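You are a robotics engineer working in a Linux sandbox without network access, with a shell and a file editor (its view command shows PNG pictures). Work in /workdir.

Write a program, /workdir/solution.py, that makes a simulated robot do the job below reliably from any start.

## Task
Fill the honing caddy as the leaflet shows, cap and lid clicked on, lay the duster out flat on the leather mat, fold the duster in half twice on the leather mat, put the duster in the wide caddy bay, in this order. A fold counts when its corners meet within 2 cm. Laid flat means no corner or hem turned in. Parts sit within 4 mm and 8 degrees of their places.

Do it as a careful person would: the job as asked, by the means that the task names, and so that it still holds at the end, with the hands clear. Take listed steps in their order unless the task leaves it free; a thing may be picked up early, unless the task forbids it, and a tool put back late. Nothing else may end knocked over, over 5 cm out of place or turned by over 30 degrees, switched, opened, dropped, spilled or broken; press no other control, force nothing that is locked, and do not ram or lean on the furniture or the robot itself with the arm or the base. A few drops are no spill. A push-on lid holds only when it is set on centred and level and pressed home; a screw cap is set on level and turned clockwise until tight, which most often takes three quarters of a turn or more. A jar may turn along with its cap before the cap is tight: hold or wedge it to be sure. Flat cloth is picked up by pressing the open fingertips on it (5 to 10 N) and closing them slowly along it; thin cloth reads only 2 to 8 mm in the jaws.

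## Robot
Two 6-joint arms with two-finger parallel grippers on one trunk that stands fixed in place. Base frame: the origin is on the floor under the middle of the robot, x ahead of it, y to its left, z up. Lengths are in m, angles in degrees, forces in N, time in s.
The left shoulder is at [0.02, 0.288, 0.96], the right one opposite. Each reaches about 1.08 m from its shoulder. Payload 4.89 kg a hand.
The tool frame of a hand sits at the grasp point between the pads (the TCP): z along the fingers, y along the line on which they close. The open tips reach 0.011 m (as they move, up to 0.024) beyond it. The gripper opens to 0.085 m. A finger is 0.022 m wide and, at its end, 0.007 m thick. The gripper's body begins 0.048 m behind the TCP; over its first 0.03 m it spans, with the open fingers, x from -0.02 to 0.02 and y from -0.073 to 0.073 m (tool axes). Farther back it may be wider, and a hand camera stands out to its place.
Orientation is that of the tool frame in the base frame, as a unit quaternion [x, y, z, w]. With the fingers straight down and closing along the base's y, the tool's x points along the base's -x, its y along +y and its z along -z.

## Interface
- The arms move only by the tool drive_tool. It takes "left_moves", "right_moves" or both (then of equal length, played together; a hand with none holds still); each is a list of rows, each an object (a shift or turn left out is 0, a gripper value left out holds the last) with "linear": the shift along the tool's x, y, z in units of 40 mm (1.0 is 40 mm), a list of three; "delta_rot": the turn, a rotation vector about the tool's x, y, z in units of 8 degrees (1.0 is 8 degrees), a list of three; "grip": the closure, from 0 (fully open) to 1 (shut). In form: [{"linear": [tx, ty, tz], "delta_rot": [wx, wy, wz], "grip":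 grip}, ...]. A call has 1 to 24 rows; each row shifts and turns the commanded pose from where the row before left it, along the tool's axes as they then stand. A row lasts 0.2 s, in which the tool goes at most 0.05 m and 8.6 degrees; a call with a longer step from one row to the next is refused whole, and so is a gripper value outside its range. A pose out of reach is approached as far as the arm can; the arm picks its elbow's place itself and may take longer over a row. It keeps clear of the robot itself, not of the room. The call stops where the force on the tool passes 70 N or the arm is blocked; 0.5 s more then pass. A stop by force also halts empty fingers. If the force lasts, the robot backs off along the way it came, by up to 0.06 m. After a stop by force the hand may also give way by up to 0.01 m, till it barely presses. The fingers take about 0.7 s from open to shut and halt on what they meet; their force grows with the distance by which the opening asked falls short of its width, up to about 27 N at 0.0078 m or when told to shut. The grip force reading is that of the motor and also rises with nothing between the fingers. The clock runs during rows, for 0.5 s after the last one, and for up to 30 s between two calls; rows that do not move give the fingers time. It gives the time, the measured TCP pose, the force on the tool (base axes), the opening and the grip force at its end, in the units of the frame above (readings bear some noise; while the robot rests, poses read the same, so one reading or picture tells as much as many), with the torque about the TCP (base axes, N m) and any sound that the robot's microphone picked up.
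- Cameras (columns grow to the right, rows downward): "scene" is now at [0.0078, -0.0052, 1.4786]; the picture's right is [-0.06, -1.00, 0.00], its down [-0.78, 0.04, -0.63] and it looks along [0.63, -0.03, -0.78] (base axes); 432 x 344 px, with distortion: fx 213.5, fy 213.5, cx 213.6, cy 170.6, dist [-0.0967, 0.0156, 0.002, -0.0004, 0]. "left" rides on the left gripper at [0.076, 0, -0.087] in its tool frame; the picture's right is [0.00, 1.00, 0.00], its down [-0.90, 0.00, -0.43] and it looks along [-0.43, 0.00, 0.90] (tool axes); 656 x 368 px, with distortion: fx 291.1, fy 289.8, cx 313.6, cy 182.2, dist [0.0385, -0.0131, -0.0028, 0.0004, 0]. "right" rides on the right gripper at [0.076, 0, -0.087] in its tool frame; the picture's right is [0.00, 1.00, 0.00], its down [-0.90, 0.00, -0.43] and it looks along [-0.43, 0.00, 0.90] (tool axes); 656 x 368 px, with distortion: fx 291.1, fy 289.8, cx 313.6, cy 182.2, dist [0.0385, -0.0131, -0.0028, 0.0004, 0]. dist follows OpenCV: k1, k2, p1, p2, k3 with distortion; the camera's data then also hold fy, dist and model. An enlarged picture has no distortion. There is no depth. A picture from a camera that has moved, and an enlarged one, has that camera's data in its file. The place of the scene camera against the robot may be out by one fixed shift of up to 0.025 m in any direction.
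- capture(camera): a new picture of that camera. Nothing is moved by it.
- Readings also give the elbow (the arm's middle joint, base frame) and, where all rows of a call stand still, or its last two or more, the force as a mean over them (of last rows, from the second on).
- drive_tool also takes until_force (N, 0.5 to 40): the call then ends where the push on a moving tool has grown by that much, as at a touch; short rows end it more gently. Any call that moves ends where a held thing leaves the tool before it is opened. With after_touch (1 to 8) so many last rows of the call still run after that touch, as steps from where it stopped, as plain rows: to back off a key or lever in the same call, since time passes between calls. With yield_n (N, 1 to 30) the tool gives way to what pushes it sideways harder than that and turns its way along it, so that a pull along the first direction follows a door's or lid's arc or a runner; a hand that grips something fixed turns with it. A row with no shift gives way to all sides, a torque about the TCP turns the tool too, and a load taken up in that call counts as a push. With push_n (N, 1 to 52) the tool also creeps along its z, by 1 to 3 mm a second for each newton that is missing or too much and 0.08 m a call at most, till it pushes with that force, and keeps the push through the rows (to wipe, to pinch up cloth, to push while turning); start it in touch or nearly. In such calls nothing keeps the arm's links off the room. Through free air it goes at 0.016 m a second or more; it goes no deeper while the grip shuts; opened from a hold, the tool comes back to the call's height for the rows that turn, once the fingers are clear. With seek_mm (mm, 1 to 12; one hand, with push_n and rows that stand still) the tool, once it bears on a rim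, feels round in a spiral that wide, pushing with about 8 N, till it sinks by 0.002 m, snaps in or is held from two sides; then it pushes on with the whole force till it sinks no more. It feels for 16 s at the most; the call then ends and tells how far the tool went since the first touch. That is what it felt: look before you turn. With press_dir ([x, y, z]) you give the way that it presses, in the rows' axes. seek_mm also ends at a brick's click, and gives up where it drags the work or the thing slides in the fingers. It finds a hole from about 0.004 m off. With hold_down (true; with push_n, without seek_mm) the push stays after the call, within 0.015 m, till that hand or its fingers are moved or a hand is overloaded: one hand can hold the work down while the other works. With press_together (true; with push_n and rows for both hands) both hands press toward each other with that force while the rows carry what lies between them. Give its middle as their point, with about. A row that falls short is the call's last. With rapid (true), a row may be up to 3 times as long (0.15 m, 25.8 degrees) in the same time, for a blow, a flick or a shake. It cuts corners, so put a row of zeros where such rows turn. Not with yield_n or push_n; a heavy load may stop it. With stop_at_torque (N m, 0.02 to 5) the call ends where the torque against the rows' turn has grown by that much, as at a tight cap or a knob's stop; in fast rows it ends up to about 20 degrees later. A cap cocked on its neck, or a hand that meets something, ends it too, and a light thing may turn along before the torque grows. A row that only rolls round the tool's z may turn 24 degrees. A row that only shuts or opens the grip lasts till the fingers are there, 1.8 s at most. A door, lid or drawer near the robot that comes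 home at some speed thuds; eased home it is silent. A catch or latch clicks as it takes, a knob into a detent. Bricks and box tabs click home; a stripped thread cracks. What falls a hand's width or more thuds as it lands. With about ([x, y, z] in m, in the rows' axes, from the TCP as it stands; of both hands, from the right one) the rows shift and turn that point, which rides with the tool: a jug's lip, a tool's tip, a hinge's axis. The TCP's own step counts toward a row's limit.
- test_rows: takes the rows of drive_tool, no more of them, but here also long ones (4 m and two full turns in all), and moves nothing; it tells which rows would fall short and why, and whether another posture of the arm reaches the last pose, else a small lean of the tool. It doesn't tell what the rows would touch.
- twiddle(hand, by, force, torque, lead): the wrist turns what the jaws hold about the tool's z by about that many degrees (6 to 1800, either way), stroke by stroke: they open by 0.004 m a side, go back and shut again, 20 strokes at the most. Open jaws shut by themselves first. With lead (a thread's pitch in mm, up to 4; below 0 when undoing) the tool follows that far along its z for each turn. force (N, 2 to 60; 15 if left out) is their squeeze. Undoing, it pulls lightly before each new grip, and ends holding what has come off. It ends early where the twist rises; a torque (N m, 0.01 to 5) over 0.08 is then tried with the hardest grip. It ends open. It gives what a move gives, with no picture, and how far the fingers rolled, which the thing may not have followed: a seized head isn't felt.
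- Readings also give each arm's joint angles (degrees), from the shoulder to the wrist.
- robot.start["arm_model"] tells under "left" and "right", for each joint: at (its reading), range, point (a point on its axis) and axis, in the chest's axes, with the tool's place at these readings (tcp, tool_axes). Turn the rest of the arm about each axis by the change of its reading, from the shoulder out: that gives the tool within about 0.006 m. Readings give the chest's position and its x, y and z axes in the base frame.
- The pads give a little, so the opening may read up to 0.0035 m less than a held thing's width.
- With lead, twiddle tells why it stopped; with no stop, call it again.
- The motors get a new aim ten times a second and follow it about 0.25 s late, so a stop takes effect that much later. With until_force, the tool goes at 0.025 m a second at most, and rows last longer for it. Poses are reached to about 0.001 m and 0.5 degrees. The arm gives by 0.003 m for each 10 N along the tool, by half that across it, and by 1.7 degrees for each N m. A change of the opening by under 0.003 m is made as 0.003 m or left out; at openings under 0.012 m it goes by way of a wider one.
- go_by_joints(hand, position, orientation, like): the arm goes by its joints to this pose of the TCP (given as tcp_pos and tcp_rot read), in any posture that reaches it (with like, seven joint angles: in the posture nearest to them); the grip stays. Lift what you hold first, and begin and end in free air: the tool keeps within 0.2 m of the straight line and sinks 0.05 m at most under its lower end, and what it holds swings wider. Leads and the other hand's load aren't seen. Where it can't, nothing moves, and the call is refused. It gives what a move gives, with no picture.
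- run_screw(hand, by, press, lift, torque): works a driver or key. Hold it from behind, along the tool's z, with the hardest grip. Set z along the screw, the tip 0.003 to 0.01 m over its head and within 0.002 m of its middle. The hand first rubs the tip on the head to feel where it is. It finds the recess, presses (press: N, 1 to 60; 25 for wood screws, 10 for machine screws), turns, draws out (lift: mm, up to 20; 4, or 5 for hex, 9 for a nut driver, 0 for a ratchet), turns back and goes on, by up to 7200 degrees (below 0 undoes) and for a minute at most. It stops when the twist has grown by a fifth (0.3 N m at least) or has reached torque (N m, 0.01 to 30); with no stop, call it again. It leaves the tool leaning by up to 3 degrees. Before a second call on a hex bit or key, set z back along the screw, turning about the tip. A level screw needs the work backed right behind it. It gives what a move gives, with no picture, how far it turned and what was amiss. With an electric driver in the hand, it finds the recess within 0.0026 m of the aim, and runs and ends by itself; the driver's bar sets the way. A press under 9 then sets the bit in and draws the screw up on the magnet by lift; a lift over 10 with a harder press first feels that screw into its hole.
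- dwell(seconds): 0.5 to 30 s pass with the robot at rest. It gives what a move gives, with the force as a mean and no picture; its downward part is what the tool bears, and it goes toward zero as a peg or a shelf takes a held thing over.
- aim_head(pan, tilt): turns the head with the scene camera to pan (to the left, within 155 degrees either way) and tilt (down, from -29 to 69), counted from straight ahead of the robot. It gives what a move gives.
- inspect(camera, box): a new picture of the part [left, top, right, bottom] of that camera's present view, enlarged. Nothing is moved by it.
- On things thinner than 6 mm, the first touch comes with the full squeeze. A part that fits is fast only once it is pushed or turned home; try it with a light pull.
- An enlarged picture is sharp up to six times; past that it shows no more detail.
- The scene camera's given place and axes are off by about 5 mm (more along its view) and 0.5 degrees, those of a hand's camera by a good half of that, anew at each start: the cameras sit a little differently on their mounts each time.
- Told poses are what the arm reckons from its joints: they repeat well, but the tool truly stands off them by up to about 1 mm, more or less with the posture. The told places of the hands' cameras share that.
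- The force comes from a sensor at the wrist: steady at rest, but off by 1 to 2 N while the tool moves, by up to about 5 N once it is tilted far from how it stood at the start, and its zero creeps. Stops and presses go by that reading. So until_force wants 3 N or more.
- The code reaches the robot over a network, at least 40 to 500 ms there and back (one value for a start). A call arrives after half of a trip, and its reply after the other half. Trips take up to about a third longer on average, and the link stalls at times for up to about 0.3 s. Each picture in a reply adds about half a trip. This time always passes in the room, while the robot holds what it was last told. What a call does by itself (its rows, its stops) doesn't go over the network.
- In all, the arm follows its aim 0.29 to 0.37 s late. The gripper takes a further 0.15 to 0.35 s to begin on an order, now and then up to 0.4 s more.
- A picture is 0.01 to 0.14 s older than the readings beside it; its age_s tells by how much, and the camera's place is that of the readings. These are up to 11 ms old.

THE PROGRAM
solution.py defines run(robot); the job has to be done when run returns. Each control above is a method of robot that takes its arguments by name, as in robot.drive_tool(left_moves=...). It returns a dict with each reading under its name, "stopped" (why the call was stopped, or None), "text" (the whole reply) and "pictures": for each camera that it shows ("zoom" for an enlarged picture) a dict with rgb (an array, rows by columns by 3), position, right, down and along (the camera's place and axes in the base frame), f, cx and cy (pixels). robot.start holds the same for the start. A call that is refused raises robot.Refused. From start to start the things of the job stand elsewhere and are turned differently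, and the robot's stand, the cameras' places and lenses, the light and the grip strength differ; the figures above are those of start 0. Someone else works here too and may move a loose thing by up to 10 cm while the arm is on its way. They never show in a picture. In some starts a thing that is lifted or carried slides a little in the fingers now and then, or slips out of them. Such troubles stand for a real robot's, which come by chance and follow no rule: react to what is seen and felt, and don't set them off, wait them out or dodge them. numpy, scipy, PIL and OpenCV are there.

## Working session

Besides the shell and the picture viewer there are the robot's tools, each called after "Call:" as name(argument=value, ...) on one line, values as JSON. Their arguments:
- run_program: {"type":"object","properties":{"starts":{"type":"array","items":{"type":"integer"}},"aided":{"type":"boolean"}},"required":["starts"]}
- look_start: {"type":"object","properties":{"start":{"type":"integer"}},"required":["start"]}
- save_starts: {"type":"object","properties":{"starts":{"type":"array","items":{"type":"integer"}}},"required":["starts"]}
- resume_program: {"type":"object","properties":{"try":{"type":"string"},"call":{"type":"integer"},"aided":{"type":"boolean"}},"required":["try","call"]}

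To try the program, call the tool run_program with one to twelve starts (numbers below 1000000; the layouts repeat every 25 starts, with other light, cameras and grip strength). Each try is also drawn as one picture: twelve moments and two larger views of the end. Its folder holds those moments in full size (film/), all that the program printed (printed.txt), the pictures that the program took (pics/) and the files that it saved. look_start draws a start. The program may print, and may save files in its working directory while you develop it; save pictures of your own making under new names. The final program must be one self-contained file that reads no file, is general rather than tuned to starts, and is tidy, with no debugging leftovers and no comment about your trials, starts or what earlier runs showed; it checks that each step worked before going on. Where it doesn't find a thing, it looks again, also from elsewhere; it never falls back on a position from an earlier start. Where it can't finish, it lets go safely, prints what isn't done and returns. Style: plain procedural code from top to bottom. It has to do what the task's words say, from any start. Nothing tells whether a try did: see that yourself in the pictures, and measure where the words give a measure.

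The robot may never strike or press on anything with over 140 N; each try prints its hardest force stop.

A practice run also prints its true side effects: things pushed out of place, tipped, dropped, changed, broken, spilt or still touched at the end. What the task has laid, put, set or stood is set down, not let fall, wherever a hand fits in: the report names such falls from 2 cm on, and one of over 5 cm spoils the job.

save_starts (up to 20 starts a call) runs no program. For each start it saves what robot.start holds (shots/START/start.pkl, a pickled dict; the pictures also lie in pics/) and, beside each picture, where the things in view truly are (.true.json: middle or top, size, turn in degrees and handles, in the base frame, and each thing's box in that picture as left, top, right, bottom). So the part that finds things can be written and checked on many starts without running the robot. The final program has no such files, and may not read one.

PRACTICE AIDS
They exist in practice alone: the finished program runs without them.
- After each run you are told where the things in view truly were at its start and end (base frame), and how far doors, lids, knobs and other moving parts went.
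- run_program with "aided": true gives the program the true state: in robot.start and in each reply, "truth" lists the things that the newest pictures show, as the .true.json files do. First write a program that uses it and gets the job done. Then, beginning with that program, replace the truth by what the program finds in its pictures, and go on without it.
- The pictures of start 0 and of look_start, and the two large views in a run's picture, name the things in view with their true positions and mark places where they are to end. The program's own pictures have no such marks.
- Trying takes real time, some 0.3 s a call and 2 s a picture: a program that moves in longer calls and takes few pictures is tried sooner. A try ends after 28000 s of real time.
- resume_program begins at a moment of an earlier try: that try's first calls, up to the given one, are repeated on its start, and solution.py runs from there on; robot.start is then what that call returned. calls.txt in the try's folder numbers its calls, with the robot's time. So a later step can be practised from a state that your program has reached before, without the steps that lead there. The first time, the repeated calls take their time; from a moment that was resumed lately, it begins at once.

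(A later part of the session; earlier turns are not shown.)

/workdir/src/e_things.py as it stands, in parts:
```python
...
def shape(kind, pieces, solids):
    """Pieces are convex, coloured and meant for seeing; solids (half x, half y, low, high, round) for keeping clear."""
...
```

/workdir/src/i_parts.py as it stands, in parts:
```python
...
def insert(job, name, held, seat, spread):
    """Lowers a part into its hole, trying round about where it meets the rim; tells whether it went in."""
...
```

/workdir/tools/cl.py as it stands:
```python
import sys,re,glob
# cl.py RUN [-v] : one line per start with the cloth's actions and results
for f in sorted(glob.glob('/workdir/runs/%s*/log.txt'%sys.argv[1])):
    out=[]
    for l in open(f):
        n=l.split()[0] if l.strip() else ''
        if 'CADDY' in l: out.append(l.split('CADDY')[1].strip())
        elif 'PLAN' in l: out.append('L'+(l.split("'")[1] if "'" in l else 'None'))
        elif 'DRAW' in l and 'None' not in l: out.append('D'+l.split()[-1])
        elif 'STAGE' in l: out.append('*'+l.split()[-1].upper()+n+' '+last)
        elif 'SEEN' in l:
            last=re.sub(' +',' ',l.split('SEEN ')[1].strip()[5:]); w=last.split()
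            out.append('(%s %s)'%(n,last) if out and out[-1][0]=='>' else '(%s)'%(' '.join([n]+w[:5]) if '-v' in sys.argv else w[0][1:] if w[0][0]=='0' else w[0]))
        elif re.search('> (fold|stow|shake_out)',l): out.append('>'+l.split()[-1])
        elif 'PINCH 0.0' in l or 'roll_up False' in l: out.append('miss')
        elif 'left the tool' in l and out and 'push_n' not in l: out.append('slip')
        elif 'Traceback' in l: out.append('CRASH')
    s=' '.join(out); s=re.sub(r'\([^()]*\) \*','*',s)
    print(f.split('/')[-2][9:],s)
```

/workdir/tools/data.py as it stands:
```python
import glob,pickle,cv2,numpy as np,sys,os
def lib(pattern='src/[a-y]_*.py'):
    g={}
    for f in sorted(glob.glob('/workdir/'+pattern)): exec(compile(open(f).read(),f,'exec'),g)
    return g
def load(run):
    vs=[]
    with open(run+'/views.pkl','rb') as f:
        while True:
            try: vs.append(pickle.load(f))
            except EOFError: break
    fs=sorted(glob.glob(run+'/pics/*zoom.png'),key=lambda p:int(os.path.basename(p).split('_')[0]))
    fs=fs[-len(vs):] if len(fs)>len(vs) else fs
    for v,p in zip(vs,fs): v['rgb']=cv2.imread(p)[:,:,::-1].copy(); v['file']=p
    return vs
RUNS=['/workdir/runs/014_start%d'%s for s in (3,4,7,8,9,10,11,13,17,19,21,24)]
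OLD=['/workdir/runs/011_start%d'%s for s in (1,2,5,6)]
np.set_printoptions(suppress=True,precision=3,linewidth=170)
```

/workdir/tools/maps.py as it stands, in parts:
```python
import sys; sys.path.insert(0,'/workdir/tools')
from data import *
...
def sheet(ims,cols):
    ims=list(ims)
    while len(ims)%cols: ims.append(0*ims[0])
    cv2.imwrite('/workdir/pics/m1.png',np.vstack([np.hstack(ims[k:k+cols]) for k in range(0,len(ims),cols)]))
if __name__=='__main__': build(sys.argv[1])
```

Call:
run_program(starts=[151,152,163,164,165,166,167,168,169,170,171,174], aided=true)

```text
start 151: the program ran to its end; ended at 810 s after 409 calls; force stops 0; side effects: none; picture: runs/059_start151/film.png
truly, at the start (base frame, m): honing caddy middle [0.847, -0.293, 0.755], turned -45.0 degrees; coarse bench stone middle [0.66, -0.403, 0.761], turned -49.0 degrees; coarse slip stone middle [0.792, -0.519, 0.746], turned -135.0 degrees; medium bench stone middle [0.632, -0.27, 0.761], turned -45.0 degrees; medium slip stone middle [0.725, -0.421, 0.746], turned 0.0 degrees; fine bench stone middle [0.805, -0.439, 0.761], turned -49.0 degrees; fine slip stone middle [0.615, -0.158, 0.746], turned -135.0 degrees; brass wire brush middle [0.933, -0.537, 0.746], turned -150.0 degrees; honing oil bottle middle [1.053, -0.534, 0.79], turned -59.0 degrees; polishing paste pot middle [1.097, -0.364, 0.764], turned -114.0 degrees; nozzle cap middle [0.69, -0.329, 0.754], turned -67.0 degrees; paste pot lid middle [0.483, -0.183, 0.746], turned -130.0 degrees; duster middle [0.447, -0.09, 0.756], its own corners [[0.536, -0.124, 0.743], [0.486, -0.151, 0.741], [0.323, -0.041, 0.741], [0.515, 0.008, 0.744]], 40% lying open; leather mat top [0.686, 0.056,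 0.743], turned -45.0 degrees; wide caddy bay top [0.795, -0.241, 0.748], turned -45.0 degrees
truly, at the end (base frame, m): honing caddy middle [0.847, -0.293, 0.755], turned -45.0 degrees; coarse bench stone middle [0.899, -0.378, 0.769], turned -45.0 degrees; coarse slip stone middle [0.889, -0.31, 0.785], turned -44.0 degrees; medium bench stone middle [0.877, -0.4, 0.769], turned -44.0 degrees; medium slip stone middle [0.915, -0.337, 0.785], turned -44.0 degrees; fine bench stone middle [0.856, -0.423, 0.769], turned -45.0 degrees; fine slip stone middle [0.941, -0.363, 0.785], turned -45.0 degrees; brass wire brush middle [0.968, -0.388, 0.802], turned 46.0 degrees; honing oil bottle middle [0.938, -0.283, 0.798], turned -119.0 degrees; polishing paste pot middle [0.99, -0.334, 0.772], turned -79.0 degrees; nozzle cap middle [0.938, -0.283, 0.842], turned -64.0 degrees; paste pot lid middle [0.99, -0.334, 0.795], turned 132.0 degrees; duster middle [0.787, -0.248, 0.751], its own corners [[0.789, -0.167, 0.75], [0.789, -0.167, 0.759], [0.815, -0.175, 0.754], [0.79, -0.168, 0.749]], 28% lying open; leather mat top [0.686, 0.056, 0.743], turned -45.0 degrees; wide caddy bay top [0.795, -0.242, 0.748], turned -45.0 degrees
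Done.
calls 409 real 1759 cpu 49

start 152: the program ran to its end; ended at 750 s after 378 calls; force stops 0; side effects: none; picture: runs/059_start152/film.png
truly, at the start (base frame, m): honing caddy middle [0.893, -0.218, 0.755], turned 134.0 degrees; coarse bench stone middle [0.785, -0.323, 0.761], turned -52.0 degrees; coarse slip stone middle [0.838, -0.469, 0.746], turned 0.0 degrees; medium bench stone middle [0.552, -0.223, 0.761], turned -42.0 degrees; medium slip stone middle [0.759, -0.384, 0.746], turned 0.0 degrees; fine bench stone middle [0.711, -0.392, 0.761], turned -48.0 degrees; fine slip stone middle [0.647, -0.116, 0.746], turned 45.0 degrees; brass wire brush middle [0.976, -0.434, 0.746], turned -125.0 degrees; honing oil bottle middle [1.073, -0.441, 0.79], turned 107.0 degrees; polishing paste pot middle [1.023, -0.535, 0.764], turned -127.0 degrees; nozzle cap middle [0.58, -0.086, 0.754], turned 7.0 degrees; paste pot lid middle [0.683, -0.234, 0.746], turned -64.0 degrees; duster middle [0.473, -0.036, 0.758], its own corners [[0.577, -0.062, 0.754], [0.516, -0.1, 0.75], [0.368, 0.012, 0.741], [0.538, 0.022, 0.741]], 35% lying open; leather mat top [0.686, 0.127, 0.743], turned -45.0 degrees; wide caddy bay top [0.944, -0.271, 0.748], turned 134.0 degrees
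truly, at the end (base frame, m): honing caddy middle [0.892, -0.218, 0.755], turned 134.0 degrees; coarse bench stone middle [0.842, -0.132, 0.769], turned -46.0 degrees; coarse slip stone middle [0.85, -0.2, 0.785], turned 44.0 degrees; medium bench stone middle [0.863, -0.111, 0.769], turned -46.0 degrees; medium slip stone middle [0.825, -0.173, 0.785], turned 44.0 degrees; fine bench stone middle [0.886, -0.088, 0.769], turned -45.0 degrees; fine slip stone middle [0.799, -0.147, 0.785], turned 45.0 degrees; brass wire brush middle [0.773, -0.121, 0.802], turned -45.0 degrees; honing oil bottle middle [0.802, -0.227, 0.798], turned 153.0 degrees; polishing paste pot middle [0.75, -0.176, 0.772], turned -97.0 degrees; nozzle cap middle [0.802, -0.227, 0.842], turned 65.0 degrees; paste pot lid middle [0.75, -0.176, 0.795], turned -84.0 degrees; duster middle [0.658, 0.131, 0.749], its own corners [[0.491, 0.137, 0.747], [0.704, 0.239, 0.744], [0.818, 0.117, 0.752], [0.65, 0.031, 0.744]], 63% lying open; leather mat top [0.686, 0.127, 0.743], turned -45.0 degrees; wide caddy bay top [0.944, -0.271, 0.748], turned 134.0 degrees
Not done: duster laid flat, duster folded once, duster folded twice, duster put in the bay.
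calls 378 real 2096 cpu 40

start 163: the program ran to its end; ended at 836 s after 358 calls; force stops 0; side effects: none; picture: runs/059_start163/film.png
truly, at the start (base frame, m): honing caddy middle [0.832, -0.305, 0.755], turned -46.0 degrees; coarse bench stone middle [0.728, -0.407, 0.761], turned -35.0 degrees; coarse slip stone middle [0.78, -0.553, 0.746], turned 0.0 degrees; medium bench stone middle [0.619, -0.315, 0.761], turned -62.0 degrees; medium slip stone middle [0.697, -0.487, 0.746], turned -135.0 degrees; fine bench stone middle [0.929, -0.658, 0.761], turned 23.0 degrees; fine slip stone middle [0.592, -0.369, 0.746], turned 0.0 degrees; brass wire brush middle [0.856, -0.596, 0.746], turned -150.0 degrees; honing oil bottle middle [1.01, -0.445, 0.79], turned 79.0 degrees; polishing paste pot middle [1.114, -0.439, 0.764], turned 141.0 degrees; nozzle cap middle [0.544, -0.188, 0.754], turned -105.0 degrees; paste pot lid middle [0.472, -0.234, 0.746], turned -147.0 degrees; duster middle [0.411, -0.122, 0.756], its own corners [[0.515, -0.157, 0.741], [0.457, -0.202, 0.744], [0.289, -0.079, 0.741], [0.465, -0.052, 0.741]], 37% lying open; leather mat top [0.651, 0.021, 0.743], turned -45.0 degrees; wide caddy bay top [0.781, -0.252, 0.748], turned -46.0 degrees
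truly, at the end (base frame, m): honing caddy middle [0.832, -0.305, 0.755], turned -46.0 degrees; coarse bench stone middle [0.882, -0.391, 0.769], turned -45.0 degrees; coarse slip stone middle [0.873, -0.324, 0.785], turned -46.0 degrees; medium bench stone middle [0.859, -0.413, 0.769], turned -46.0 degrees; medium slip stone middle [0.9, -0.35, 0.785], turned -46.0 degrees; fine bench stone middle [0.839, -0.435, 0.769], turned -45.0 degrees; fine slip stone middle [0.925, -0.377, 0.785], turned -45.0 degrees; brass wire brush middle [0.951, -0.403, 0.802], turned 44.0 degrees; honing oil bottle middle [0.922, -0.296, 0.798], turned 129.0 degrees; nozzle cap middle [0.922, -0.296, 0.842], turned -92.0 degrees; paste pot lid middle [0.975, -0.348, 0.795], turned 146.0 degrees; duster middle [0.563, 0.078, 0.75], its own corners [[0.447, 0.086, 0.75], [0.467, 0.027, 0.756], [0.674, 0.021, 0.749], [0.611, 0.23, 0.741]], 55% lying open; leather mat top [0.651, 0.021, 0.743], turned -45.0 degrees; wide caddy bay top [0.781, -0.252, 0.748], turned -46.0 degrees
Not done: duster laid flat, duster folded once, duster folded twice, duster put in the bay.
calls 358 real 2150 cpu 49

start 164: the program ran to its end; ended at 849 s after 430 calls; force stops 0; side effects: none; picture: runs/059_start164/film.png
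truly, at the start (base frame, m): honing caddy middle [0.849, -0.24, 0.755], turned -48.0 degrees; coarse bench stone middle [0.739, -0.349, 0.761], turned -49.0 degrees; coarse slip stone middle [0.746, -0.462, 0.746], turned 0.0 degrees; medium bench stone middle [0.588, -0.216, 0.761], turned 113.0 degrees; medium slip stone middle [0.669, -0.352, 0.746], turned 0.0 degrees; fine bench stone middle [0.827, -0.446, 0.761], turned -32.0 degrees; fine slip stone middle [0.564, -0.302, 0.746], turned 0.0 degrees; brass wire brush middle [0.939, -0.498, 0.746], turned -122.0 degrees; honing oil bottle middle [1.041, -0.505, 0.79], turned 45.0 degrees; polishing paste pot middle [1.094, -0.359, 0.764], turned -153.0 degrees; nozzle cap middle [0.46, -0.152, 0.754], turned 11.0 degrees; paste pot lid middle [0.505, -0.242, 0.746], turned -138.0 degrees; duster middle [0.407, -0.051, 0.756], its own corners [[0.516, -0.069, 0.756], [0.466, -0.117, 0.741], [0.282, -0.015, 0.741], [0.459, 0.016, 0.741]], 35% lying open; leather mat top [0.651, 0.092, 0.743], turned -45.0 degrees; wide caddy bay top [0.801, -0.185, 0.748], turned -48.0 degrees
truly, at the end (base frame, m): honing caddy middle [0.85, -0.24, 0.755], turned -48.0 degrees; coarse bench stone middle [0.896, -0.329, 0.769], turned -48.0 degrees; coarse slip stone middle [0.89, -0.261, 0.785], turned -48.0 degrees; medium bench stone middle [0.873, -0.349, 0.769], turned 132.0 degrees; medium slip stone middle [0.914, -0.288, 0.785], turned -48.0 degrees; fine bench stone middle [0.85, -0.37, 0.769], turned -48.0 degrees; fine slip stone middle [0.939, -0.315, 0.785], turned -49.0 degrees; brass wire brush middle [0.964, -0.345, 0.802], turned 42.0 degrees; honing oil bottle middle [0.941, -0.234, 0.798], turned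 88.0 degrees; polishing paste pot middle [0.99, -0.29, 0.772], turned -122.0 degrees; nozzle cap middle [0.941, -0.234, 0.842], turned -113.0 degrees; paste pot lid middle [0.99, -0.29, 0.795], turned -93.0 degrees; duster middle [0.788, -0.184, 0.751], its own corners [[0.798, -0.106, 0.75], [0.802, -0.106, 0.75], [0.803, -0.107, 0.749], [0.801, -0.106, 0.749]], 26% lying open; leather mat top [0.651, 0.092, 0.743], turned -45.0 degrees; wide caddy bay top [0.801, -0.185, 0.748], turned -48.0 degrees
Done.
calls 430 real 2444 cpu 43

start 165: the program ran to its end; ended at 745 s after 356 calls; force stops 0; side effects: none; picture: runs/059_start165/film.png
truly, at the start (base frame, m): honing caddy middle [0.826, -0.239, 0.755], turned -48.0 degrees; coarse bench stone middle [0.544, -0.221, 0.761], turned -140.0 degrees; coarse slip stone middle [0.766, -0.404, 0.746], turned -172.0 degrees; medium bench stone middle [0.657, -0.287, 0.761], turned -41.0 degrees; medium slip stone middle [0.665, -0.381, 0.746], turned 0.0 degrees; fine bench stone middle [1.016, -0.404, 0.761], turned 35.0 degrees; fine slip stone middle [0.57, -0.307, 0.746], turned -135.0 degrees; brass wire brush middle [0.883, -0.503, 0.746], turned -129.0 degrees; honing oil bottle middle [0.929, -0.613, 0.79], turned 21.0 degrees; polishing paste pot middle [1.086, -0.454, 0.764], turned -102.0 degrees; nozzle cap middle [0.506, -0.2, 0.754], turned 114.0 degrees; paste pot lid middle [0.575, -0.121, 0.746], turned 41.0 degrees; duster middle [0.405, -0.056, 0.753], its own corners [[0.515, -0.086, 0.752], [0.456, -0.127, 0.741], [0.302, -0.011, 0.741], [0.431, 0.073, 0.741]], 47% lying open; leather mat top [0.651, 0.092, 0.743], turned -45.0 degrees; wide caddy bay top [0.777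, -0.184, 0.748], turned -48.0 degrees
truly, at the end (base frame, m): honing caddy middle [0.826, -0.239, 0.755], turned -48.0 degrees; coarse bench stone middle [0.873, -0.326, 0.769], turned 132.0 degrees; coarse slip stone middle [0.867, -0.259, 0.785], turned -48.0 degrees; medium bench stone middle [0.849, -0.348, 0.769], turned -48.0 degrees; medium slip stone middle [0.891, -0.286, 0.785], turned -48.0 degrees; fine bench stone middle [0.826, -0.368, 0.769], turned -48.0 degrees; fine slip stone middle [0.916, -0.315, 0.785], turned -48.0 degrees; brass wire brush middle [0.94, -0.341, 0.802], turned 42.0 degrees; honing oil bottle middle [0.916, -0.234, 0.798], turned 85.0 degrees; polishing paste pot middle [0.967, -0.288, 0.772], turned -169.0 degrees; nozzle cap middle [0.916, -0.234, 0.842], turned 115.0 degrees; paste pot lid middle [0.967, -0.288, 0.795], turned 60.0 degrees; duster middle [0.629, 0.05, 0.75], its own corners [[0.79, 0.038, 0.744], [0.656, 0.031, 0.749], [0.507, 0.086, 0.744], [0.608, 0.165, 0.758]], 60% lying open; leather mat top [0.651, 0.092, 0.743], turned -45.0 degrees; wide caddy bay top [0.777, -0.184, 0.748], turned -48.0 degrees
Not done: duster laid flat, duster folded once, duster folded twice, duster put in the bay.
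calls 356 real 1983 cpu 38

start 166: the program ran to its end; ended at 771 s after 373 calls; force stops 0; side effects: none; picture: runs/059_start166/film.png
truly, at the start (base frame, m): honing caddy middle [0.839, -0.248, 0.755], turned -46.0 degrees; coarse bench stone middle [0.734, -0.361, 0.761], turned -53.0 degrees; coarse slip stone middle [0.782, -0.469, 0.746], turned 0.0 degrees; medium bench stone middle [0.598, -0.156, 0.761], turned -90.0 degrees; medium slip stone middle [0.711, -0.395, 0.746], turned -135.0 degrees; fine bench stone middle [0.951, -0.537, 0.761], turned -156.0 degrees; fine slip stone middle [0.573, -0.267, 0.746], turned 0.0 degrees; brass wire brush middle [0.889, -0.523, 0.746], turned -134.0 degrees; honing oil bottle middle [1.076, -0.331, 0.79], turned -12.0 degrees; polishing paste pot middle [1.102, -0.45, 0.764], turned 150.0 degrees; nozzle cap middle [0.644, -0.4, 0.754], turned -138.0 degrees; paste pot lid middle [0.472, -0.213, 0.746], turned 116.0 degrees; duster middle [0.421, -0.048, 0.754], its own corners [[0.529, -0.088, 0.749], [0.482, -0.117, 0.744], [0.306, -0.001, 0.741], [0.477, 0.046, 0.741]], 41% lying open; leather mat top [0.651, 0.092, 0.743], turned -45.0 degrees; wide caddy bay top [0.787, -0.195, 0.748], turned -46.0 degrees
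truly, at the end (base frame, m): honing caddy middle [0.839, -0.248, 0.755], turned -46.0 degrees; coarse bench stone middle [0.889, -0.334, 0.769], turned -46.0 degrees; coarse slip stone middle [0.88, -0.267, 0.785], turned -46.0 degrees; medium bench stone middle [0.867, -0.356, 0.769], turned 134.0 degrees; medium slip stone middle [0.906, -0.293, 0.785], turned -46.0 degrees; fine bench stone middle [0.845, -0.377, 0.769], turned 134.0 degrees; fine slip stone middle [0.931, -0.32, 0.785], turned -46.0 degrees; brass wire brush middle [0.957, -0.347, 0.802], turned 44.0 degrees; honing oil bottle middle [0.929, -0.239, 0.798], turned -109.0 degrees; nozzle cap middle [0.929, -0.239, 0.842], turned -108.0 degrees; paste pot lid middle [0.981, -0.292, 0.795], turned 167.0 degrees; duster middle [0.623, 0.111, 0.754], its own corners [[0.57, 0.224, 0.755], [0.632, 0.045, 0.744], [0.748, 0.068, 0.754], [0.606, 0.027, 0.743]], 38% lying open; leather mat top [0.651, 0.092, 0.743], turned -45.0 degrees; wide caddy bay top [0.787, -0.195, 0.748], turned -46.0 degrees
Not done: duster laid flat, duster folded once, duster folded twice, duster put in the bay.
calls 373 real 2046 cpu 37

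start 167: the program ran to its end; ended at 709 s after 421 calls; force stops 0; side effects: none; picture: runs/059_start167/film.png
truly, at the start (base frame, m): honing caddy middle [0.871, -0.188, 0.755], turned -50.0 degrees; coarse bench stone middle [0.829, -0.403, 0.761], turned -53.0 degrees; coarse slip stone middle [0.814, -0.444, 0.746], turned 0.0 degrees; medium bench stone middle [0.591, -0.134, 0.761], turned -57.0 degrees; medium slip stone middle [0.734, -0.37, 0.746], turned 0.0 degrees; fine bench stone middle [1.075, -0.477, 0.761], turned -176.0 degrees; fine slip stone middle [0.586, -0.228, 0.746], turned 0.0 degrees; brass wire brush middle [0.984, -0.416, 0.746], turned -139.0 degrees; honing oil bottle middle [0.975, -0.526, 0.79], turned -170.0 degrees; polishing paste pot middle [1.1, -0.324, 0.764], turned -33.0 degrees; nozzle cap middle [0.779, -0.304, 0.754], turned 24.0 degrees; paste pot lid middle [0.497, -0.153, 0.746], turned -93.0 degrees; duster middle [0.414, -0.007, 0.752], its own corners [[0.529, -0.042, 0.751], [0.479, -0.072, 0.748], [0.299, 0.025, 0.741], [0.437, 0.116, 0.741]], 46% lying open; leather mat top [0.686, 0.127, 0.743], turned -45.0 degrees; wide caddy bay top [0.824, -0.132, 0.748], turned -50.0 degrees
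truly, at the end (base frame, m): honing caddy middle [0.858, -0.197, 0.755], turned -56.0 degrees; coarse bench stone middle [0.894, -0.291, 0.769], turned -56.0 degrees; coarse slip stone middle [0.896, -0.222, 0.785], turned -56.0 degrees; medium bench stone middle [0.867, -0.308, 0.769], turned -55.0 degrees; medium slip stone middle [0.918, -0.253, 0.785], turned -56.0 degrees; fine bench stone middle [0.84, -0.325, 0.769], turned 124.0 degrees; fine slip stone middle [0.938, -0.284, 0.785], turned 34.0 degrees; brass wire brush middle [0.959, -0.315, 0.802], turned 34.0 degrees; honing oil bottle middle [0.949, -0.205, 0.798], turned -126.0 degrees; polishing paste pot middle [0.991, -0.266, 0.772], turned -31.0 degrees; nozzle cap middle [0.949, -0.205, 0.842], turned 62.0 degrees; paste pot lid middle [0.991, -0.266, 0.795], turned -69.0 degrees; duster middle [0.804, -0.135, 0.751], its own corners [[0.827, -0.057, 0.75], [0.828, -0.058, 0.75], [0.829, -0.064, 0.751], [0.827, -0.06, 0.749]], 26% lying open; leather mat top [0.686, 0.127, 0.743], turned -45.0 degrees; wide caddy bay top [0.817, -0.136, 0.748], turned -56.0 degrees
Done.
calls 421 real 1589 cpu 42

start 168: the program ran to its end; ended at 732 s after 380 calls; force stops 0; side effects: none; picture: runs/059_start168/film.png
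truly, at the start (base frame, m): honing caddy middle [0.856, -0.212, 0.755], turned -45.0 degrees; coarse bench stone middle [0.763, -0.329, 0.761], turned 123.0 degrees; coarse slip stone middle [0.824, -0.475, 0.746], turned 0.0 degrees; medium bench stone middle [0.68, -0.24, 0.761], turned -56.0 degrees; medium slip stone middle [0.708, -0.357, 0.746], turned 0.0 degrees; fine bench stone middle [1.047, -0.471, 0.761], turned -115.0 degrees; fine slip stone middle [0.578, -0.224, 0.746], turned -135.0 degrees; brass wire brush middle [0.917, -0.509, 0.746], turned -134.0 degrees; honing oil bottle middle [1.004, -0.412, 0.79], turned 52.0 degrees; polishing paste pot middle [0.84, -0.4, 0.764], turned -144.0 degrees; nozzle cap middle [0.528, -0.098, 0.754], turned 30.0 degrees; paste pot lid middle [0.609, -0.118, 0.746], turned 40.0 degrees; duster middle [0.436, -0.021, 0.756], its own corners [[0.541, -0.039, 0.744], [0.492, -0.069, 0.745], [0.296, -0.003, 0.741], [0.5, 0.065, 0.741]], 40% lying open; leather mat top [0.686, 0.127, 0.743], turned -45.0 degrees; wide caddy bay top [0.804, -0.16, 0.748], turned -45.0 degrees
truly, at the end (base frame, m): honing caddy middle [0.856, -0.212, 0.755], turned -45.0 degrees; coarse bench stone middle [0.908, -0.298, 0.769], turned 135.0 degrees; coarse slip stone middle [0.898, -0.23, 0.785], turned -44.0 degrees; medium bench stone middle [0.886, -0.32, 0.769], turned -45.0 degrees; medium slip stone middle [0.924, -0.256, 0.785], turned -45.0 degrees; fine bench stone middle [0.864, -0.341, 0.769], turned 135.0 degrees; fine slip stone middle [0.949, -0.282, 0.785], turned -45.0 degrees; brass wire brush middle [0.976, -0.308, 0.802], turned 45.0 degrees; honing oil bottle middle [0.945, -0.202, 0.798], turned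 96.0 degrees; polishing paste pot middle [0.999, -0.253, 0.772], turned -107.0 degrees; nozzle cap middle [0.945, -0.202, 0.842], turned -63.0 degrees; paste pot lid middle [0.999, -0.253, 0.795], turned 77.0 degrees; duster middle [0.792, -0.157, 0.752], its own corners [[0.803, -0.078, 0.754], [0.804, -0.078, 0.749], [0.802, -0.077, 0.75], [0.801, -0.075, 0.752]], 26% lying open; leather mat top [0.686, 0.127, 0.743], turned -45.0 degrees; wide caddy bay top [0.804, -0.16, 0.748], turned -45.0 degrees
Done.
calls 380 real 2022 cpu 49

start 169: the program ran to its end; ended at 713 s after 355 calls; force stops 0; side effects: none; picture: runs/059_start169/film.png
truly, at the start (base frame, m): honing caddy middle [0.833, -0.243, 0.755], turned -41.0 degrees; coarse bench stone middle [0.651, -0.277, 0.761], turned 135.0 degrees; coarse slip stone middle [0.8, -0.476, 0.746], turned 0.0 degrees; medium bench stone middle [0.531, -0.281, 0.761], turned 140.0 degrees; medium slip stone middle [0.731, -0.41, 0.746], turned -135.0 degrees; fine bench stone middle [1.078, -0.452, 0.761], turned 147.0 degrees; fine slip stone middle [0.601, -0.274, 0.746], turned -135.0 degrees; brass wire brush middle [0.899, -0.515, 0.746], turned -115.0 degrees; honing oil bottle middle [0.94, -0.583, 0.79], turned 46.0 degrees; polishing paste pot middle [1.118, -0.391, 0.764], turned 153.0 degrees; nozzle cap middle [0.578, -0.132, 0.754], turned 49.0 degrees; paste pot lid middle [0.49, -0.153, 0.746], turned -44.0 degrees; duster middle [0.404, -0.039, 0.753], its own corners [[0.51, -0.092, 0.755], [0.456, -0.127, 0.743], [0.29, 0.002, 0.741], [0.45, 0.073, 0.742]], 47% lying open; leather mat top [0.651, 0.092, 0.743], turned -45.0 degrees; wide caddy bay top [0.777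, -0.195, 0.748], turned -41.0 degrees
truly, at the end (base frame, m): honing caddy middle [0.833, -0.243, 0.755], turned -41.0 degrees; coarse bench stone middle [0.891, -0.324, 0.769], turned 139.0 degrees; coarse slip stone middle [0.875, -0.257, 0.785], turned -41.0 degrees; medium bench stone middle [0.871, -0.348, 0.769], turned 140.0 degrees; medium slip stone middle [0.904, -0.283, 0.785], turned -40.0 degrees; fine bench stone middle [0.851, -0.372, 0.769], turned 139.0 degrees; fine slip stone middle [0.931, -0.306, 0.785], turned -41.0 degrees; brass wire brush middle [0.96, -0.331, 0.802], turned 49.0 degrees; honing oil bottle middle [0.922, -0.227, 0.798], turned 113.0 degrees; polishing paste pot middle [0.979, -0.274, 0.772], turned -177.0 degrees; nozzle cap middle [0.922, -0.227, 0.842], turned 37.0 degrees; paste pot lid middle [0.979, -0.274, 0.795], turned -133.0 degrees; duster middle [0.773, -0.197, 0.752], its own corners [[0.784, -0.116, 0.752], [0.797, -0.123, 0.752], [0.781, -0.118, 0.75], [0.78, -0.118, 0.752]], 26% lying open; leather mat top [0.651, 0.092, 0.743], turned -45.0 degrees; wide caddy bay top [0.777, -0.195, 0.748], turned -41.0 degrees
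Done.
calls 355 real 1714 cpu 36

start 170: the program ran to its end; ended at 761 s after 366 calls; force stops 0; side effects: none; picture: runs/059_start170/film.png
truly, at the start (base frame, m): honing caddy middle [0.878, -0.186, 0.755], turned -45.0 degrees; coarse bench stone middle [0.792, -0.283, 0.761], turned -45.0 degrees; coarse slip stone middle [0.828, -0.393, 0.746], turned -135.0 degrees; medium bench stone middle [0.663, -0.058, 0.761], turned -52.0 degrees; medium slip stone middle [0.762, -0.317, 0.746], turned 0.0 degrees; fine bench stone middle [1.024, -0.553, 0.761], turned 132.0 degrees; fine slip stone middle [0.636, -0.191, 0.746], turned -135.0 degrees; brass wire brush middle [0.995, -0.409, 0.746], turned -118.0 degrees; honing oil bottle middle [1.111, -0.326, 0.79], turned 69.0 degrees; polishing paste pot middle [1.091, -0.419, 0.764], turned 80.0 degrees; nozzle cap middle [0.692, -0.271, 0.754], turned 142.0 degrees; paste pot lid middle [0.595, -0.108, 0.746], turned 159.0 degrees; duster middle [0.484, 0.018, 0.756], its own corners [[0.586, -0.007, 0.751], [0.532, -0.054, 0.747], [0.348, 0.036, 0.741], [0.535, 0.134, 0.746]], 45% lying open; leather mat top [0.721, 0.162, 0.743], turned -45.0 degrees; wide caddy bay top [0.826, -0.134, 0.748], turned -45.0 degrees
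truly, at the end (base frame, m): honing caddy middle [0.867, -0.197, 0.755], turned -51.0 degrees; coarse bench stone middle [0.909, -0.288, 0.769], turned -51.0 degrees; coarse slip stone middle [0.907, -0.218, 0.785], turned -51.0 degrees; medium bench stone middle [0.886, -0.307, 0.769], turned -51.0 degrees; medium slip stone middle [0.93, -0.248, 0.785], turned -51.0 degrees; fine bench stone middle [0.86, -0.326, 0.769], turned 129.0 degrees; fine slip stone middle [0.953, -0.276, 0.785], turned -51.0 degrees; brass wire brush middle [0.976, -0.305, 0.802], turned 39.0 degrees; honing oil bottle middle [0.958, -0.195, 0.798], turned -6.0 degrees; polishing paste pot middle [1.004, -0.253, 0.772], turned 110.0 degrees; nozzle cap middle [0.958, -0.195, 0.842], turned 142.0 degrees; paste pot lid middle [1.004, -0.253, 0.795], turned -169.0 degrees; duster middle [0.809, -0.139, 0.751], its own corners [[0.83, -0.06, 0.75], [0.832, -0.061, 0.751], [0.831, -0.064, 0.755], [0.829, -0.063, 0.749]], 27% lying open; leather mat top [0.721, 0.162, 0.743], turned -45.0 degrees; wide caddy bay top [0.821, -0.139, 0.748], turned -51.0 degrees
Done.
calls 366 real 1738 cpu 35

start 171: the program ran to its end; ended at 855 s after 475 calls; force stops 0; side effects: none; picture: runs/059_start171/film.png
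truly, at the start (base frame, m): honing caddy middle [0.913, -0.161, 0.755], turned -49.0 degrees; coarse bench stone middle [0.823, -0.306, 0.761], turned -58.0 degrees; coarse slip stone middle [0.905, -0.4, 0.746], turned 27.0 degrees; medium bench stone middle [0.69, -0.165, 0.761], turned 136.0 degrees; medium slip stone middle [0.735, -0.292, 0.746], turned 0.0 degrees; fine bench stone middle [0.913, -0.502, 0.761], turned -42.0 degrees; fine slip stone middle [0.661, -0.23, 0.746], turned 0.0 degrees; brass wire brush middle [0.963, -0.44, 0.746], turned -127.0 degrees; honing oil bottle middle [1.136, -0.364, 0.79], turned 115.0 degrees; polishing paste pot middle [1.067, -0.464, 0.764], turned 77.0 degrees; nozzle cap middle [0.444, -0.045, 0.754], turned 63.0 degrees; paste pot lid middle [0.619, -0.1, 0.746], turned 143.0 degrees; duster middle [0.48, 0.039, 0.753], its own corners [[0.59, 0.007, 0.756], [0.534, -0.037, 0.743], [0.37, 0.089, 0.742], [0.54, 0.102, 0.741]], 39% lying open; leather mat top [0.721, 0.162, 0.743], turned -45.0 degrees; wide caddy bay top [0.865, -0.106, 0.748], turned -49.0 degrees
truly, at the end (base frame, m): honing caddy middle [0.881, -0.183, 0.755], turned -65.0 degrees; coarse bench stone middle [0.901, -0.281, 0.769], turned -64.0 degrees; coarse slip stone middle [0.914, -0.214, 0.785], turned -64.0 degrees; medium bench stone middle [0.874, -0.294, 0.769], turned 115.0 degrees; medium slip stone middle [0.93, -0.247, 0.785], turned 26.0 degrees; fine bench stone middle [0.844, -0.308, 0.769], turned -65.0 degrees; fine slip stone middle [0.947, -0.28, 0.785], turned 26.0 degrees; brass wire brush middle [0.962, -0.314, 0.802], turned 26.0 degrees; honing oil bottle middle [0.97, -0.203, 0.798], turned 127.0 degrees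; nozzle cap middle [0.97, -0.203, 0.842], turned -3.0 degrees; paste pot lid middle [1.002, -0.27, 0.795], turned 167.0 degrees; duster middle [0.729, 0.156, 0.744], its own corners [[0.555, 0.155, 0.751], [0.725, 0.328, 0.744], [0.905, 0.16, 0.744], [0.731, 0.002, 0.755]], 100% lying open; leather mat top [0.721, 0.162, 0.743], turned -45.0 degrees; wide caddy bay top [0.849, -0.117, 0.748], turned -65.0 degrees
Not done: duster laid flat, duster folded once, duster folded twice, duster put in the bay.
calls 475 real 1981 cpu 49

start 174: the program ran to its end; ended at 852 s after 441 calls; force stops 0; side effects: none; picture: runs/059_start174/film.png
truly, at the start (base frame, m): honing caddy middle [0.891, -0.177, 0.755], turned -45.0 degrees; coarse bench stone middle [0.771, -0.382, 0.761], turned -38.0 degrees; medium bench stone middle [0.874, -0.373, 0.761], turned -48.0 degrees; medium slip stone middle [0.742, -0.237, 0.746], turned 0.0 degrees; fine bench stone middle [1.061, -0.44, 0.761], turned -137.0 degrees; fine slip stone middle [0.655, -0.069, 0.746], turned 0.0 degrees; brass wire brush middle [0.975, -0.41, 0.746], turned -110.0 degrees; honing oil bottle middle [1.124, -0.268, 0.79], turned 86.0 degrees; polishing paste pot middle [1.077, -0.335, 0.764], turned -68.0 degrees; nozzle cap middle [0.587, 0.043, 0.754], turned -137.0 degrees; paste pot lid middle [0.633, -0.164, 0.746], turned 160.0 degrees; duster middle [0.471, 0.027, 0.754], its own corners [[0.577, -0.013, 0.753], [0.531, -0.035, 0.745], [0.385, 0.09, 0.741], [0.514, 0.121, 0.741]], 39% lying open; leather mat top [0.721, 0.162, 0.743], turned -45.0 degrees; wide caddy bay top [0.839, -0.125, 0.748], turned -45.0 degrees
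truly, at the end (base frame, m): honing caddy middle [0.871, -0.194, 0.755], turned -56.0 degrees; coarse bench stone middle [0.905, -0.289, 0.769], turned -56.0 degrees; coarse slip stone middle [0.908, -0.221, 0.785], turned -56.0 degrees; medium bench stone middle [0.879, -0.305, 0.769], turned -56.0 degrees; medium slip stone middle [0.929, -0.25, 0.785], turned -56.0 degrees; fine bench stone middle [0.852, -0.323, 0.769], turned 124.0 degrees; fine slip stone middle [0.949, -0.281, 0.785], turned -56.0 degrees; brass wire brush middle [0.971, -0.312, 0.802], turned 34.0 degrees; honing oil bottle middle [0.961, -0.203, 0.798], turned -84.0 degrees; polishing paste pot middle [1.003, -0.264, 0.772], turned -91.0 degrees; nozzle cap middle [0.961, -0.203, 0.842], turned 59.0 degrees; paste pot lid middle [1.003, -0.264, 0.795], turned -168.0 degrees; duster middle [0.819, -0.134, 0.751], its own corners [[0.847, -0.058, 0.75], [0.85, -0.06, 0.75], [0.855, -0.064, 0.752], [0.846, -0.061, 0.749]], 26% lying open; leather mat top [0.721, 0.162, 0.743], turned -45.0 degrees; wide caddy bay top [0.83, -0.133, 0.748], turned -56.0 degrees
Done.
calls 441 real 1963 cpu 41
```

```bash
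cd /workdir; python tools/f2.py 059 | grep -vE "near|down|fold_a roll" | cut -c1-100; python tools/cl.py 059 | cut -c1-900
```

```text
059_start151 #338
   F1 [1,1,-1]       [2,1,-1]      
   fold_a seen   [56,124,4]       [0,0,-1]       [5,-8,8]       [-6,6,11]      max 18
   stow   roll   [55,125,4]       [1,-1,-1]      [0,4,6]        [-2,8,6]       max 11
   stow   roll   [55,125,4]       [1,-1,-1]      [0,5,10]       [-2,8,7]       max 12
   stow   held   [57,128,4]       [-1,-2,-1]     [5,-3,4]       [-2,7,8]       max 12
   stow   seen   [230,-82,9]      [1,0,-1]       [24,12,4]      [0,0,9]        max 27
059_start164 #356
   F1 [2,2,-1]       [1,1,0]       
   fold_a seen   [54,118,5]       [2,2,-1]       [3,-5,0]       [-5,1,1]       max 10
   stow   roll   [54,118,5]       [1,3,-1]       [3,4,-1]       [-2,7,0]       max 7
   stow   roll   [54,118,5]       [1,3,-1]       [3,6,-1]       [-3,9,-1]      max 9
   stow   held   [53,125,4]       [2,-4,0]       [3,5,0]        [-3,8,0]       max 13
   stow   seen   [247,-33,9]      [2,1,0]        [0,1,1]        [-2,-2,1]      max 5
059_start166 #313
   F1 [2,3,-1]       [-2,5,-3]     
   fold_a seen   [49,106,4]       [2,-2,0]       [-15,-36,16]   [-15,30,0]     max 67
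059_start167 #349
   F1 [0,-1,-1]      [3,0,-1]      
   fold_a seen   [60,120,5]       [-3,1,-1]      [-2,-8,2]      [-3,0,1]       max 9
   stow   roll   [60,120,4]       [-3,1,0]       [-6,3,2]       [-3,4,1]       max 7
   stow   roll   [60,120,4]       [-3,1,0]       [-5,2,2]       [-2,3,1]       max 5
   stow   held   [57,127,5]       [0,-6,-1]      [-3,3,2]       [0,4,1]        max 10
   stow   seen   [227,-29,10]     [2,-2,-1]      [7,-3,1]       [2,0,0]        max 7
059_start168 #310
   F1 [1,-1,-8]      [1,0,-1]      
   fold_a seen   [54,123,8]       [2,-1,-4]      [2,-5,4]       [1,0,2]        max 8
   stow   roll   [53,126,5]       [3,-4,-1]      [0,7,4]        [-1,10,0]      max 14
   stow   roll   [52,129,4]       [4,-7,0]       [-2,6,4]       [-3,10,0]      max 18
   stow   held   [52,134,4]       [5,-10,0]      [-2,9,4]       [-2,10,0]      max 21
   stow   seen   [226,-62,10]     [2,1,-1]       [1,0,4]        [-2,1,2]       max 5
059_start169 #281
   F1 [1,3,-2]       [3,5,-1]      
   fold_a seen   [54,123,6]       [1,1,-1]       [8,-7,1]       [-4,6,1]       max 17
   stow   roll   [54,124,5]       [1,0,-1]       [8,0,1]        [-2,11,0]      max 14
   stow   roll   [54,124,5]       [2,0,-1]       [10,0,0]       [-1,10,0]      max 14
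   stow   held   [54,125,5]       [1,-1,-1]      [10,0,0]       [0,11,0]       max 14
   stow   seen   [238,-56,12]     [1,1,-2]       [16,8,0]       [2,4,0]        max 17
059_start170 #293
   F1 [0,-4,-1]      [2,-4,-2]     
   fold_a seen   [55,123,6]       [0,-3,-1]      [0,-7,4]       [-1,-5,1]      max 8
   stow   roll   [55,123,6]       [0,-3,-1]      [-3,3,4]       [-1,-2,1]      max 8
   stow   roll   [56,124,6]       [-1,-4,-1]     [-2,1,3]       [1,-3,1]       max 6
   stow   held   [55,130,6]       [1,-8,-1]      [-1,4,3]       [1,-1,0]       max 12
   stow   seen   [233,-78,11]     [1,-3,-1]      [3,-2,5]       [2,0,1]        max 6
059_start174 #371
   F1 [1,-1,-1]      [1,-2,-1]     
   fold_a seen   [58,123,5]       [0,0,-1]       [6,-11,2]      [-2,-5,1]      max 12
   stow   roll   [59,124,5]       [-1,-1,-1]     [2,1,2]        [-2,-2,1]      max 5
   stow   roll   [59,124,5]       [-1,-1,-1]     [2,1,4]        [-2,-2,1]      max 6
   stow   held   [59,125,5]       [-1,-2,-1]     [4,-3,6]       [2,-2,0]       max 8
   stow   seen   [243,-64,10]     [1,-3,-1]      [10,2,2]       [3,1,0]        max 10
151 True real 785 (.49) L-1 (.75) D+u81 (.92) D+v55 (.99) D-u41 *FLAT#338 1.01 242/5 242/6 248/5 246/8 XY [243 243 242 247 345 345] 3D 345 >fold_once *ONCE#357 0.51 120/5 246/6 124/3 244/3 XY [246 2 246 1 245 247] 3D 246 >fold_again *TWICE#383 0.26 120/4 132/13 128/9 117/11 XY [ 9 18 9 0 9 9] 3D 18 >stow *BAY#408 0.27 119/2 124/4 127/16 138/12 XY [ 0 27 26 1 27 1] 3D 27
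152 True real 634 (.31) L-1 (.39) L+1 (.41) L-1 (.30) L+1 (.46) L-1 (.63)
163 True real 708 (.35) L-1 (.28) >shake_out (#273 0.35 74/8 162/49 163/58 240/78 XY [ 68 140 125 89 76 131] 3D 139) L+1 (.51) L+1 (.49) L-1 (.54)
164 True real 630 (.31) L+1 (.54) L-1 (.60) L+1 (.73) L-1 (.93) D+u84 (1.00) D-u35 *FLAT#356 1.01 243/4 245/4 243/7 247/2 XY [245 245 244 243 344 346] 3D 346 >fold_once *ONCE#378 0.51 120/4 251/5 121/6 245/5 XY [ 2 245 3 244 247 242] 3D 246 >fold_again slip *TWICE#404 0.25 124/3 120/5 123/5 122/3 XY [10 8 3 5 7 6] 3D 10 >stow *BAY#429 0.26 124/4 123/3 121/10 125/5 XY [4 1 2 3 5 1] 3D 5
165 True real 645 (.44) L+1 (.64) L-1 (.80) L-1 (.79) L+1 (.69) L+1 (.58)
166 True real 594 (.38) L+1 (.69) L-1 (.88) L-1 (.91) D+u62 (1.01) D+v11 (1.02) D-u33 *FLAT#313 1.02 244/4 248/3 244/3 246/5 XY [245 243 245 246 349 344] 3D 348 >fold_once *ONCE#331 0.49 110/2 249/7 126/3 245/7 XY [ 5 246 3 248 250 243] 3D 250 >fold_again (#357 0.24 121/4 135/15 123/11 99/5 XY [66 38 2 34 36 39] 3D 68) >shake_out (#372 0.37 120/49 165/28 263/53 109/35 XY [189 118 148 200 237 32] 3D 236)
167 True real 723 (.43) L-1 (.83) D+v104 (.93) D+u46 (1.01) DS303:7 *FLAT#349 1.02 245/3 245/3 246/3 244/5 XY [246 247 243 246 349 345] 3D 349 >fold_once *ONCE#369 0.51 123/3 247/4 122/6 246/5 XY [246 3 245 1 246 245] 3D 246 >fold_again *TWICE#395 0.25 123/3 121/4 123/3 121/5 XY [2 8 9 2 9 1] 3D 9 >stow *BAY#420 0.26 121/7 123/3 120/4 127/5 XY [1 6 4 3 7 2] 3D 7
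168 True real 636 (.37) L+1 (.49) L+1 (.78) D-u131 (.99) D+u85 (1.00) D-u38 *FLAT#310 1.01 247/3 242/3 245/9 246/9 XY [236 235 242 245 343 334] 3D 343 >fold_once *ONCE#328 0.51 122/4 249/8 122/5 241/5 XY [245 1 246 1 245 245] 3D 246 >fold_again *TWICE#354 0.25 123/3 117/4 123/4 119/2 XY [4 2 1 4 5 1] 3D 8 >stow *BAY#379 0.26 122/5 122/4 120/5 126/3 XY [1 2 2 4 1 4] 3D 5
169 True real 581 (.45) L+1 (.67) L-1 (.85) D+u75 (1.02) D-u41 *FLAT#281 1.02 244/6 246/4 247/4 247/6 XY [241 242 245 245 346 342] 3D 345 >fold_once *ONCE#303 0.51 122/3 249/6 122/4 247/5 XY [ 6 243 4 245 249 240] 3D 248 >fold_again *TWICE#329 0.25 119/5 123/6 132/13 116/9 XY [18 11 2 7 7 11] 3D 18 >stow *BAY#354 0.26 120/6 116/5 123/9 138/10 XY [15 17 1 4 4 18] 3D 17
170 True real 728 (.41) L-1 (.80) D+u79 (1.01) D-u35 *FLAT#293 1.01 240/3 243/4 246/3 247/6 XY [245 241 244 248 348 343] 3D 348 >fold_once *ONCE#314 0.51 122/3 251/7 124/3 242/4 XY [245 4 245 4 250 241] 3D 249 >fold_again *TWICE#340 0.26 124/3 125/5 125/6 120/6 XY [5 2 4 3 7 2] 3D 8 >stow *BAY#365 0.26 123/6 122/4 120/6 128/6 XY [2 3 2 3 4 4] 3D 6
171 True real 742 (.35) L-1 (.35) L+1 (.65) L-1 (.82) D+u78 (1.01) D+v37 (1.01) D-u51 (1.02) D+v27 (1.00) D-u52 (.98) D+u46 (.99) D-u55 (.99) D+u57 (1.01) D-v39 (1.01)
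174 True real 734 (.36) L-1 (.68) L+1 (.81) D-u158 (1.00) D+u47 (1.03) D+v10 (1.02) DS298:6 *FLAT#371 1.03 248/4 246/3 245/6 249/5 XY [245 244 247 243 346 347] 3D 346 >fold_once *ONCE#389 0.51 123/3 247/5 120/11 248/8 XY [246 2 247 1 248 245] 3D 247 >fold_again slip *TWICE#415 0.26 121/3 121/10 127/6 125/8 XY [ 5 10 12 0 12 5] 3D 12 >stow *BAY#440 0.26 122/9 119/6 119/9 132/7 XY [ 4 6 10 3 10 4] 3D 10
```

```bash
cd /workdir; cat > tools/roll.py <<'E'
import sys; sys.path.insert(0,'/workdir/tools')
from data import *
ims=[]
for s in sys.argv[2:]:
    vs=load('/workdir/runs/%s_start%s'%(sys.argv[1],s))
    k=[i for i,v in enumerate(vs) if 'stow' in v['by'] and 'trail' in v['by']][0]
    row=[]
    for v in vs[k-3:k+1]+[vs[k+2]]:
        im=v['rgb'][:,:,::-1]; H=250; im=cv2.resize(im,(int(im.shape[1]*H/im.shape[0]),H),interpolation=cv2.INTER_AREA)
        if v['camera']!='scene': im=im[:,110:]
        im=np.clip(im*(230/np.percentile(im[...,2],97)),0,255).astype(np.uint8)
        cv2.putText(im,'%s #%d'%(s,v['n']),(3,13),0,.45,(255,255,255),1); row.append(im)
    ims.append(np.hstack(row))
W=max(i.shape[1] for i in ims)
cv2.imwrite('/workdir/pics/m1.png',np.vstack([np.pad(i,((0,0),(0,W-i.shape[1]),(0,0))) for i in ims]))
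E
python tools/roll.py 059 151 169 174 164 170; for s in 151 169 174 164 167 168 170; do echo $s; sed -n '/> stow/,/< roll_up/p' runs/059_start$s/log.txt | sed -n '/> roll_up/,/< roll_up/p' | grep -v CLOTH| sed -n 5,8p | cut -c1-90; done
```

```text
151
#390   . 775.8 {} r6 [700.8  62.9 767.1] F[-1.  -1.5  2.4] g46.5/0.1 
#392   . 778.4 {'push_n': 6} r6 [711.6  73.4 769.9] F[-3.5 -4.6  7.3] g15.7/4.3 
#394   . 780.1 {} r1 [711.3  74.6 771.8] F[-0.5 -0.3  0.3] g14.0/0.0 
#395   . 786.2 {} r2 [712.4  74.2 772.3] F[-0.6 -0.2  0.4] g4.9/3.3 
169
#336   . 679.8 {} r6 [669.1 101.  766.6] F[-0.8 -0.1  2.5] g46.4/0.1 
#338   . 682.4 {'push_n': 6} r6 [681.5 111.5 769. ] F[-2.3 -1.8  6.7] g14.5/0.6 
#340   . 683.9 {} r1 [681.1 111.3 770.7] F[-0.4  0.4  0.4] g13.9/1.0 
#341   . 690.0 {} r2 [681.4 110.9 771.5] F[ 0.  -0.7  0.9] g4.8/2.3 
174
#422   . 820.1 {} r6 [733.4 161.9 766.5] F[-0.7 -1.   0.8] g46.1/0.0 
#424   . 822.5 {'push_n': 6} r6 [744.3 173.9 768.8] F[-3.1 -4.2  6.5] g14.8/1.4 
#426   . 823.9 {} r1 [744.9 173.6 769.7] F[-0.5 -0.4  0.1] g14.4/1.1 
#427   . 829.9 {} r2 [744.5 173.5 770.2] F[-0.6 -0.9  0.7] g6.5/4.0 
164
#411   . 819.0 {} r6 [661.1 100.2 767.2] F[ 0.3 -0.5  0.7] g46.1/0.1 
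#413   . 821.2 {'push_n': 6} r6 [671.4 110.9 769.1] F[-2.9 -4.6  7.3] g14.8/4.8 
#415   . 822.5 {} r1 [671.4 111.6 770.4] F[-0.6 -0.4  0.2] g13.3/0.9 
#416   . 828.5 {} r2 [671.2 111.5 770.8] F[-0.8 -0.2  0.8] g4.9/8.7 
167
#402   . 681.3 {} r6 [700.3 129.7 766.8] F[-0.9  0.4  1.1] g46.5/0.1 
#404   . 683.3 {'push_n': 6} r6 [712.1 140.1 768.9] F[-3.8 -3.9  7.6] g13.9/4.3 
#406   . 684.2 {} r1 [712.1 140.1 770. ] F[-0.8 -0.3  0.6] g12.7/0.5 
#407   . 690.1 {} r2 [712.1 140.1 770.2] F[-0.8 -0.3  0.6] g5.3/4.5 
168
#361   . 701.4 {} r6 [701.5 136.3 767. ] F[-0.7 -0.8  2.2] g46.0/0.1 
#363   . 704.4 {'push_n': 6} r6 [710.8 147.8 769.4] F[-3.8 -3.4  7.3] g14.4/1.8 
#365   . 705.6 {} r1 [711.5 148.7 770.3] F[-0.6 -0.7 -0.1] g13.7/0.6 
#366   . 711.6 {} r2 [711.5 148.6 770.6] F[-0.6 -0.5  0.1] g5.2/4.6 
170
#347   . 728.0 {} r6 [735.1 164.7 765.9] F[-0.3  0.8  1.5] g45.9/0.1 
#349   . 730.8 {'push_n': 6} r6 [746.6 175.9 768.2] F[-3.6 -2.6  7.3] g14.3/3.7 
#351   . 732.6 {} r1 [747.1 176.4 769.6] F[0.1 0.6 0.1] g13.2/0.4 
#352   . 735.0 {} r2 [746.9 176.3 769.9] F[-0.2  0.8  0.6] g2.7/34.9 
```

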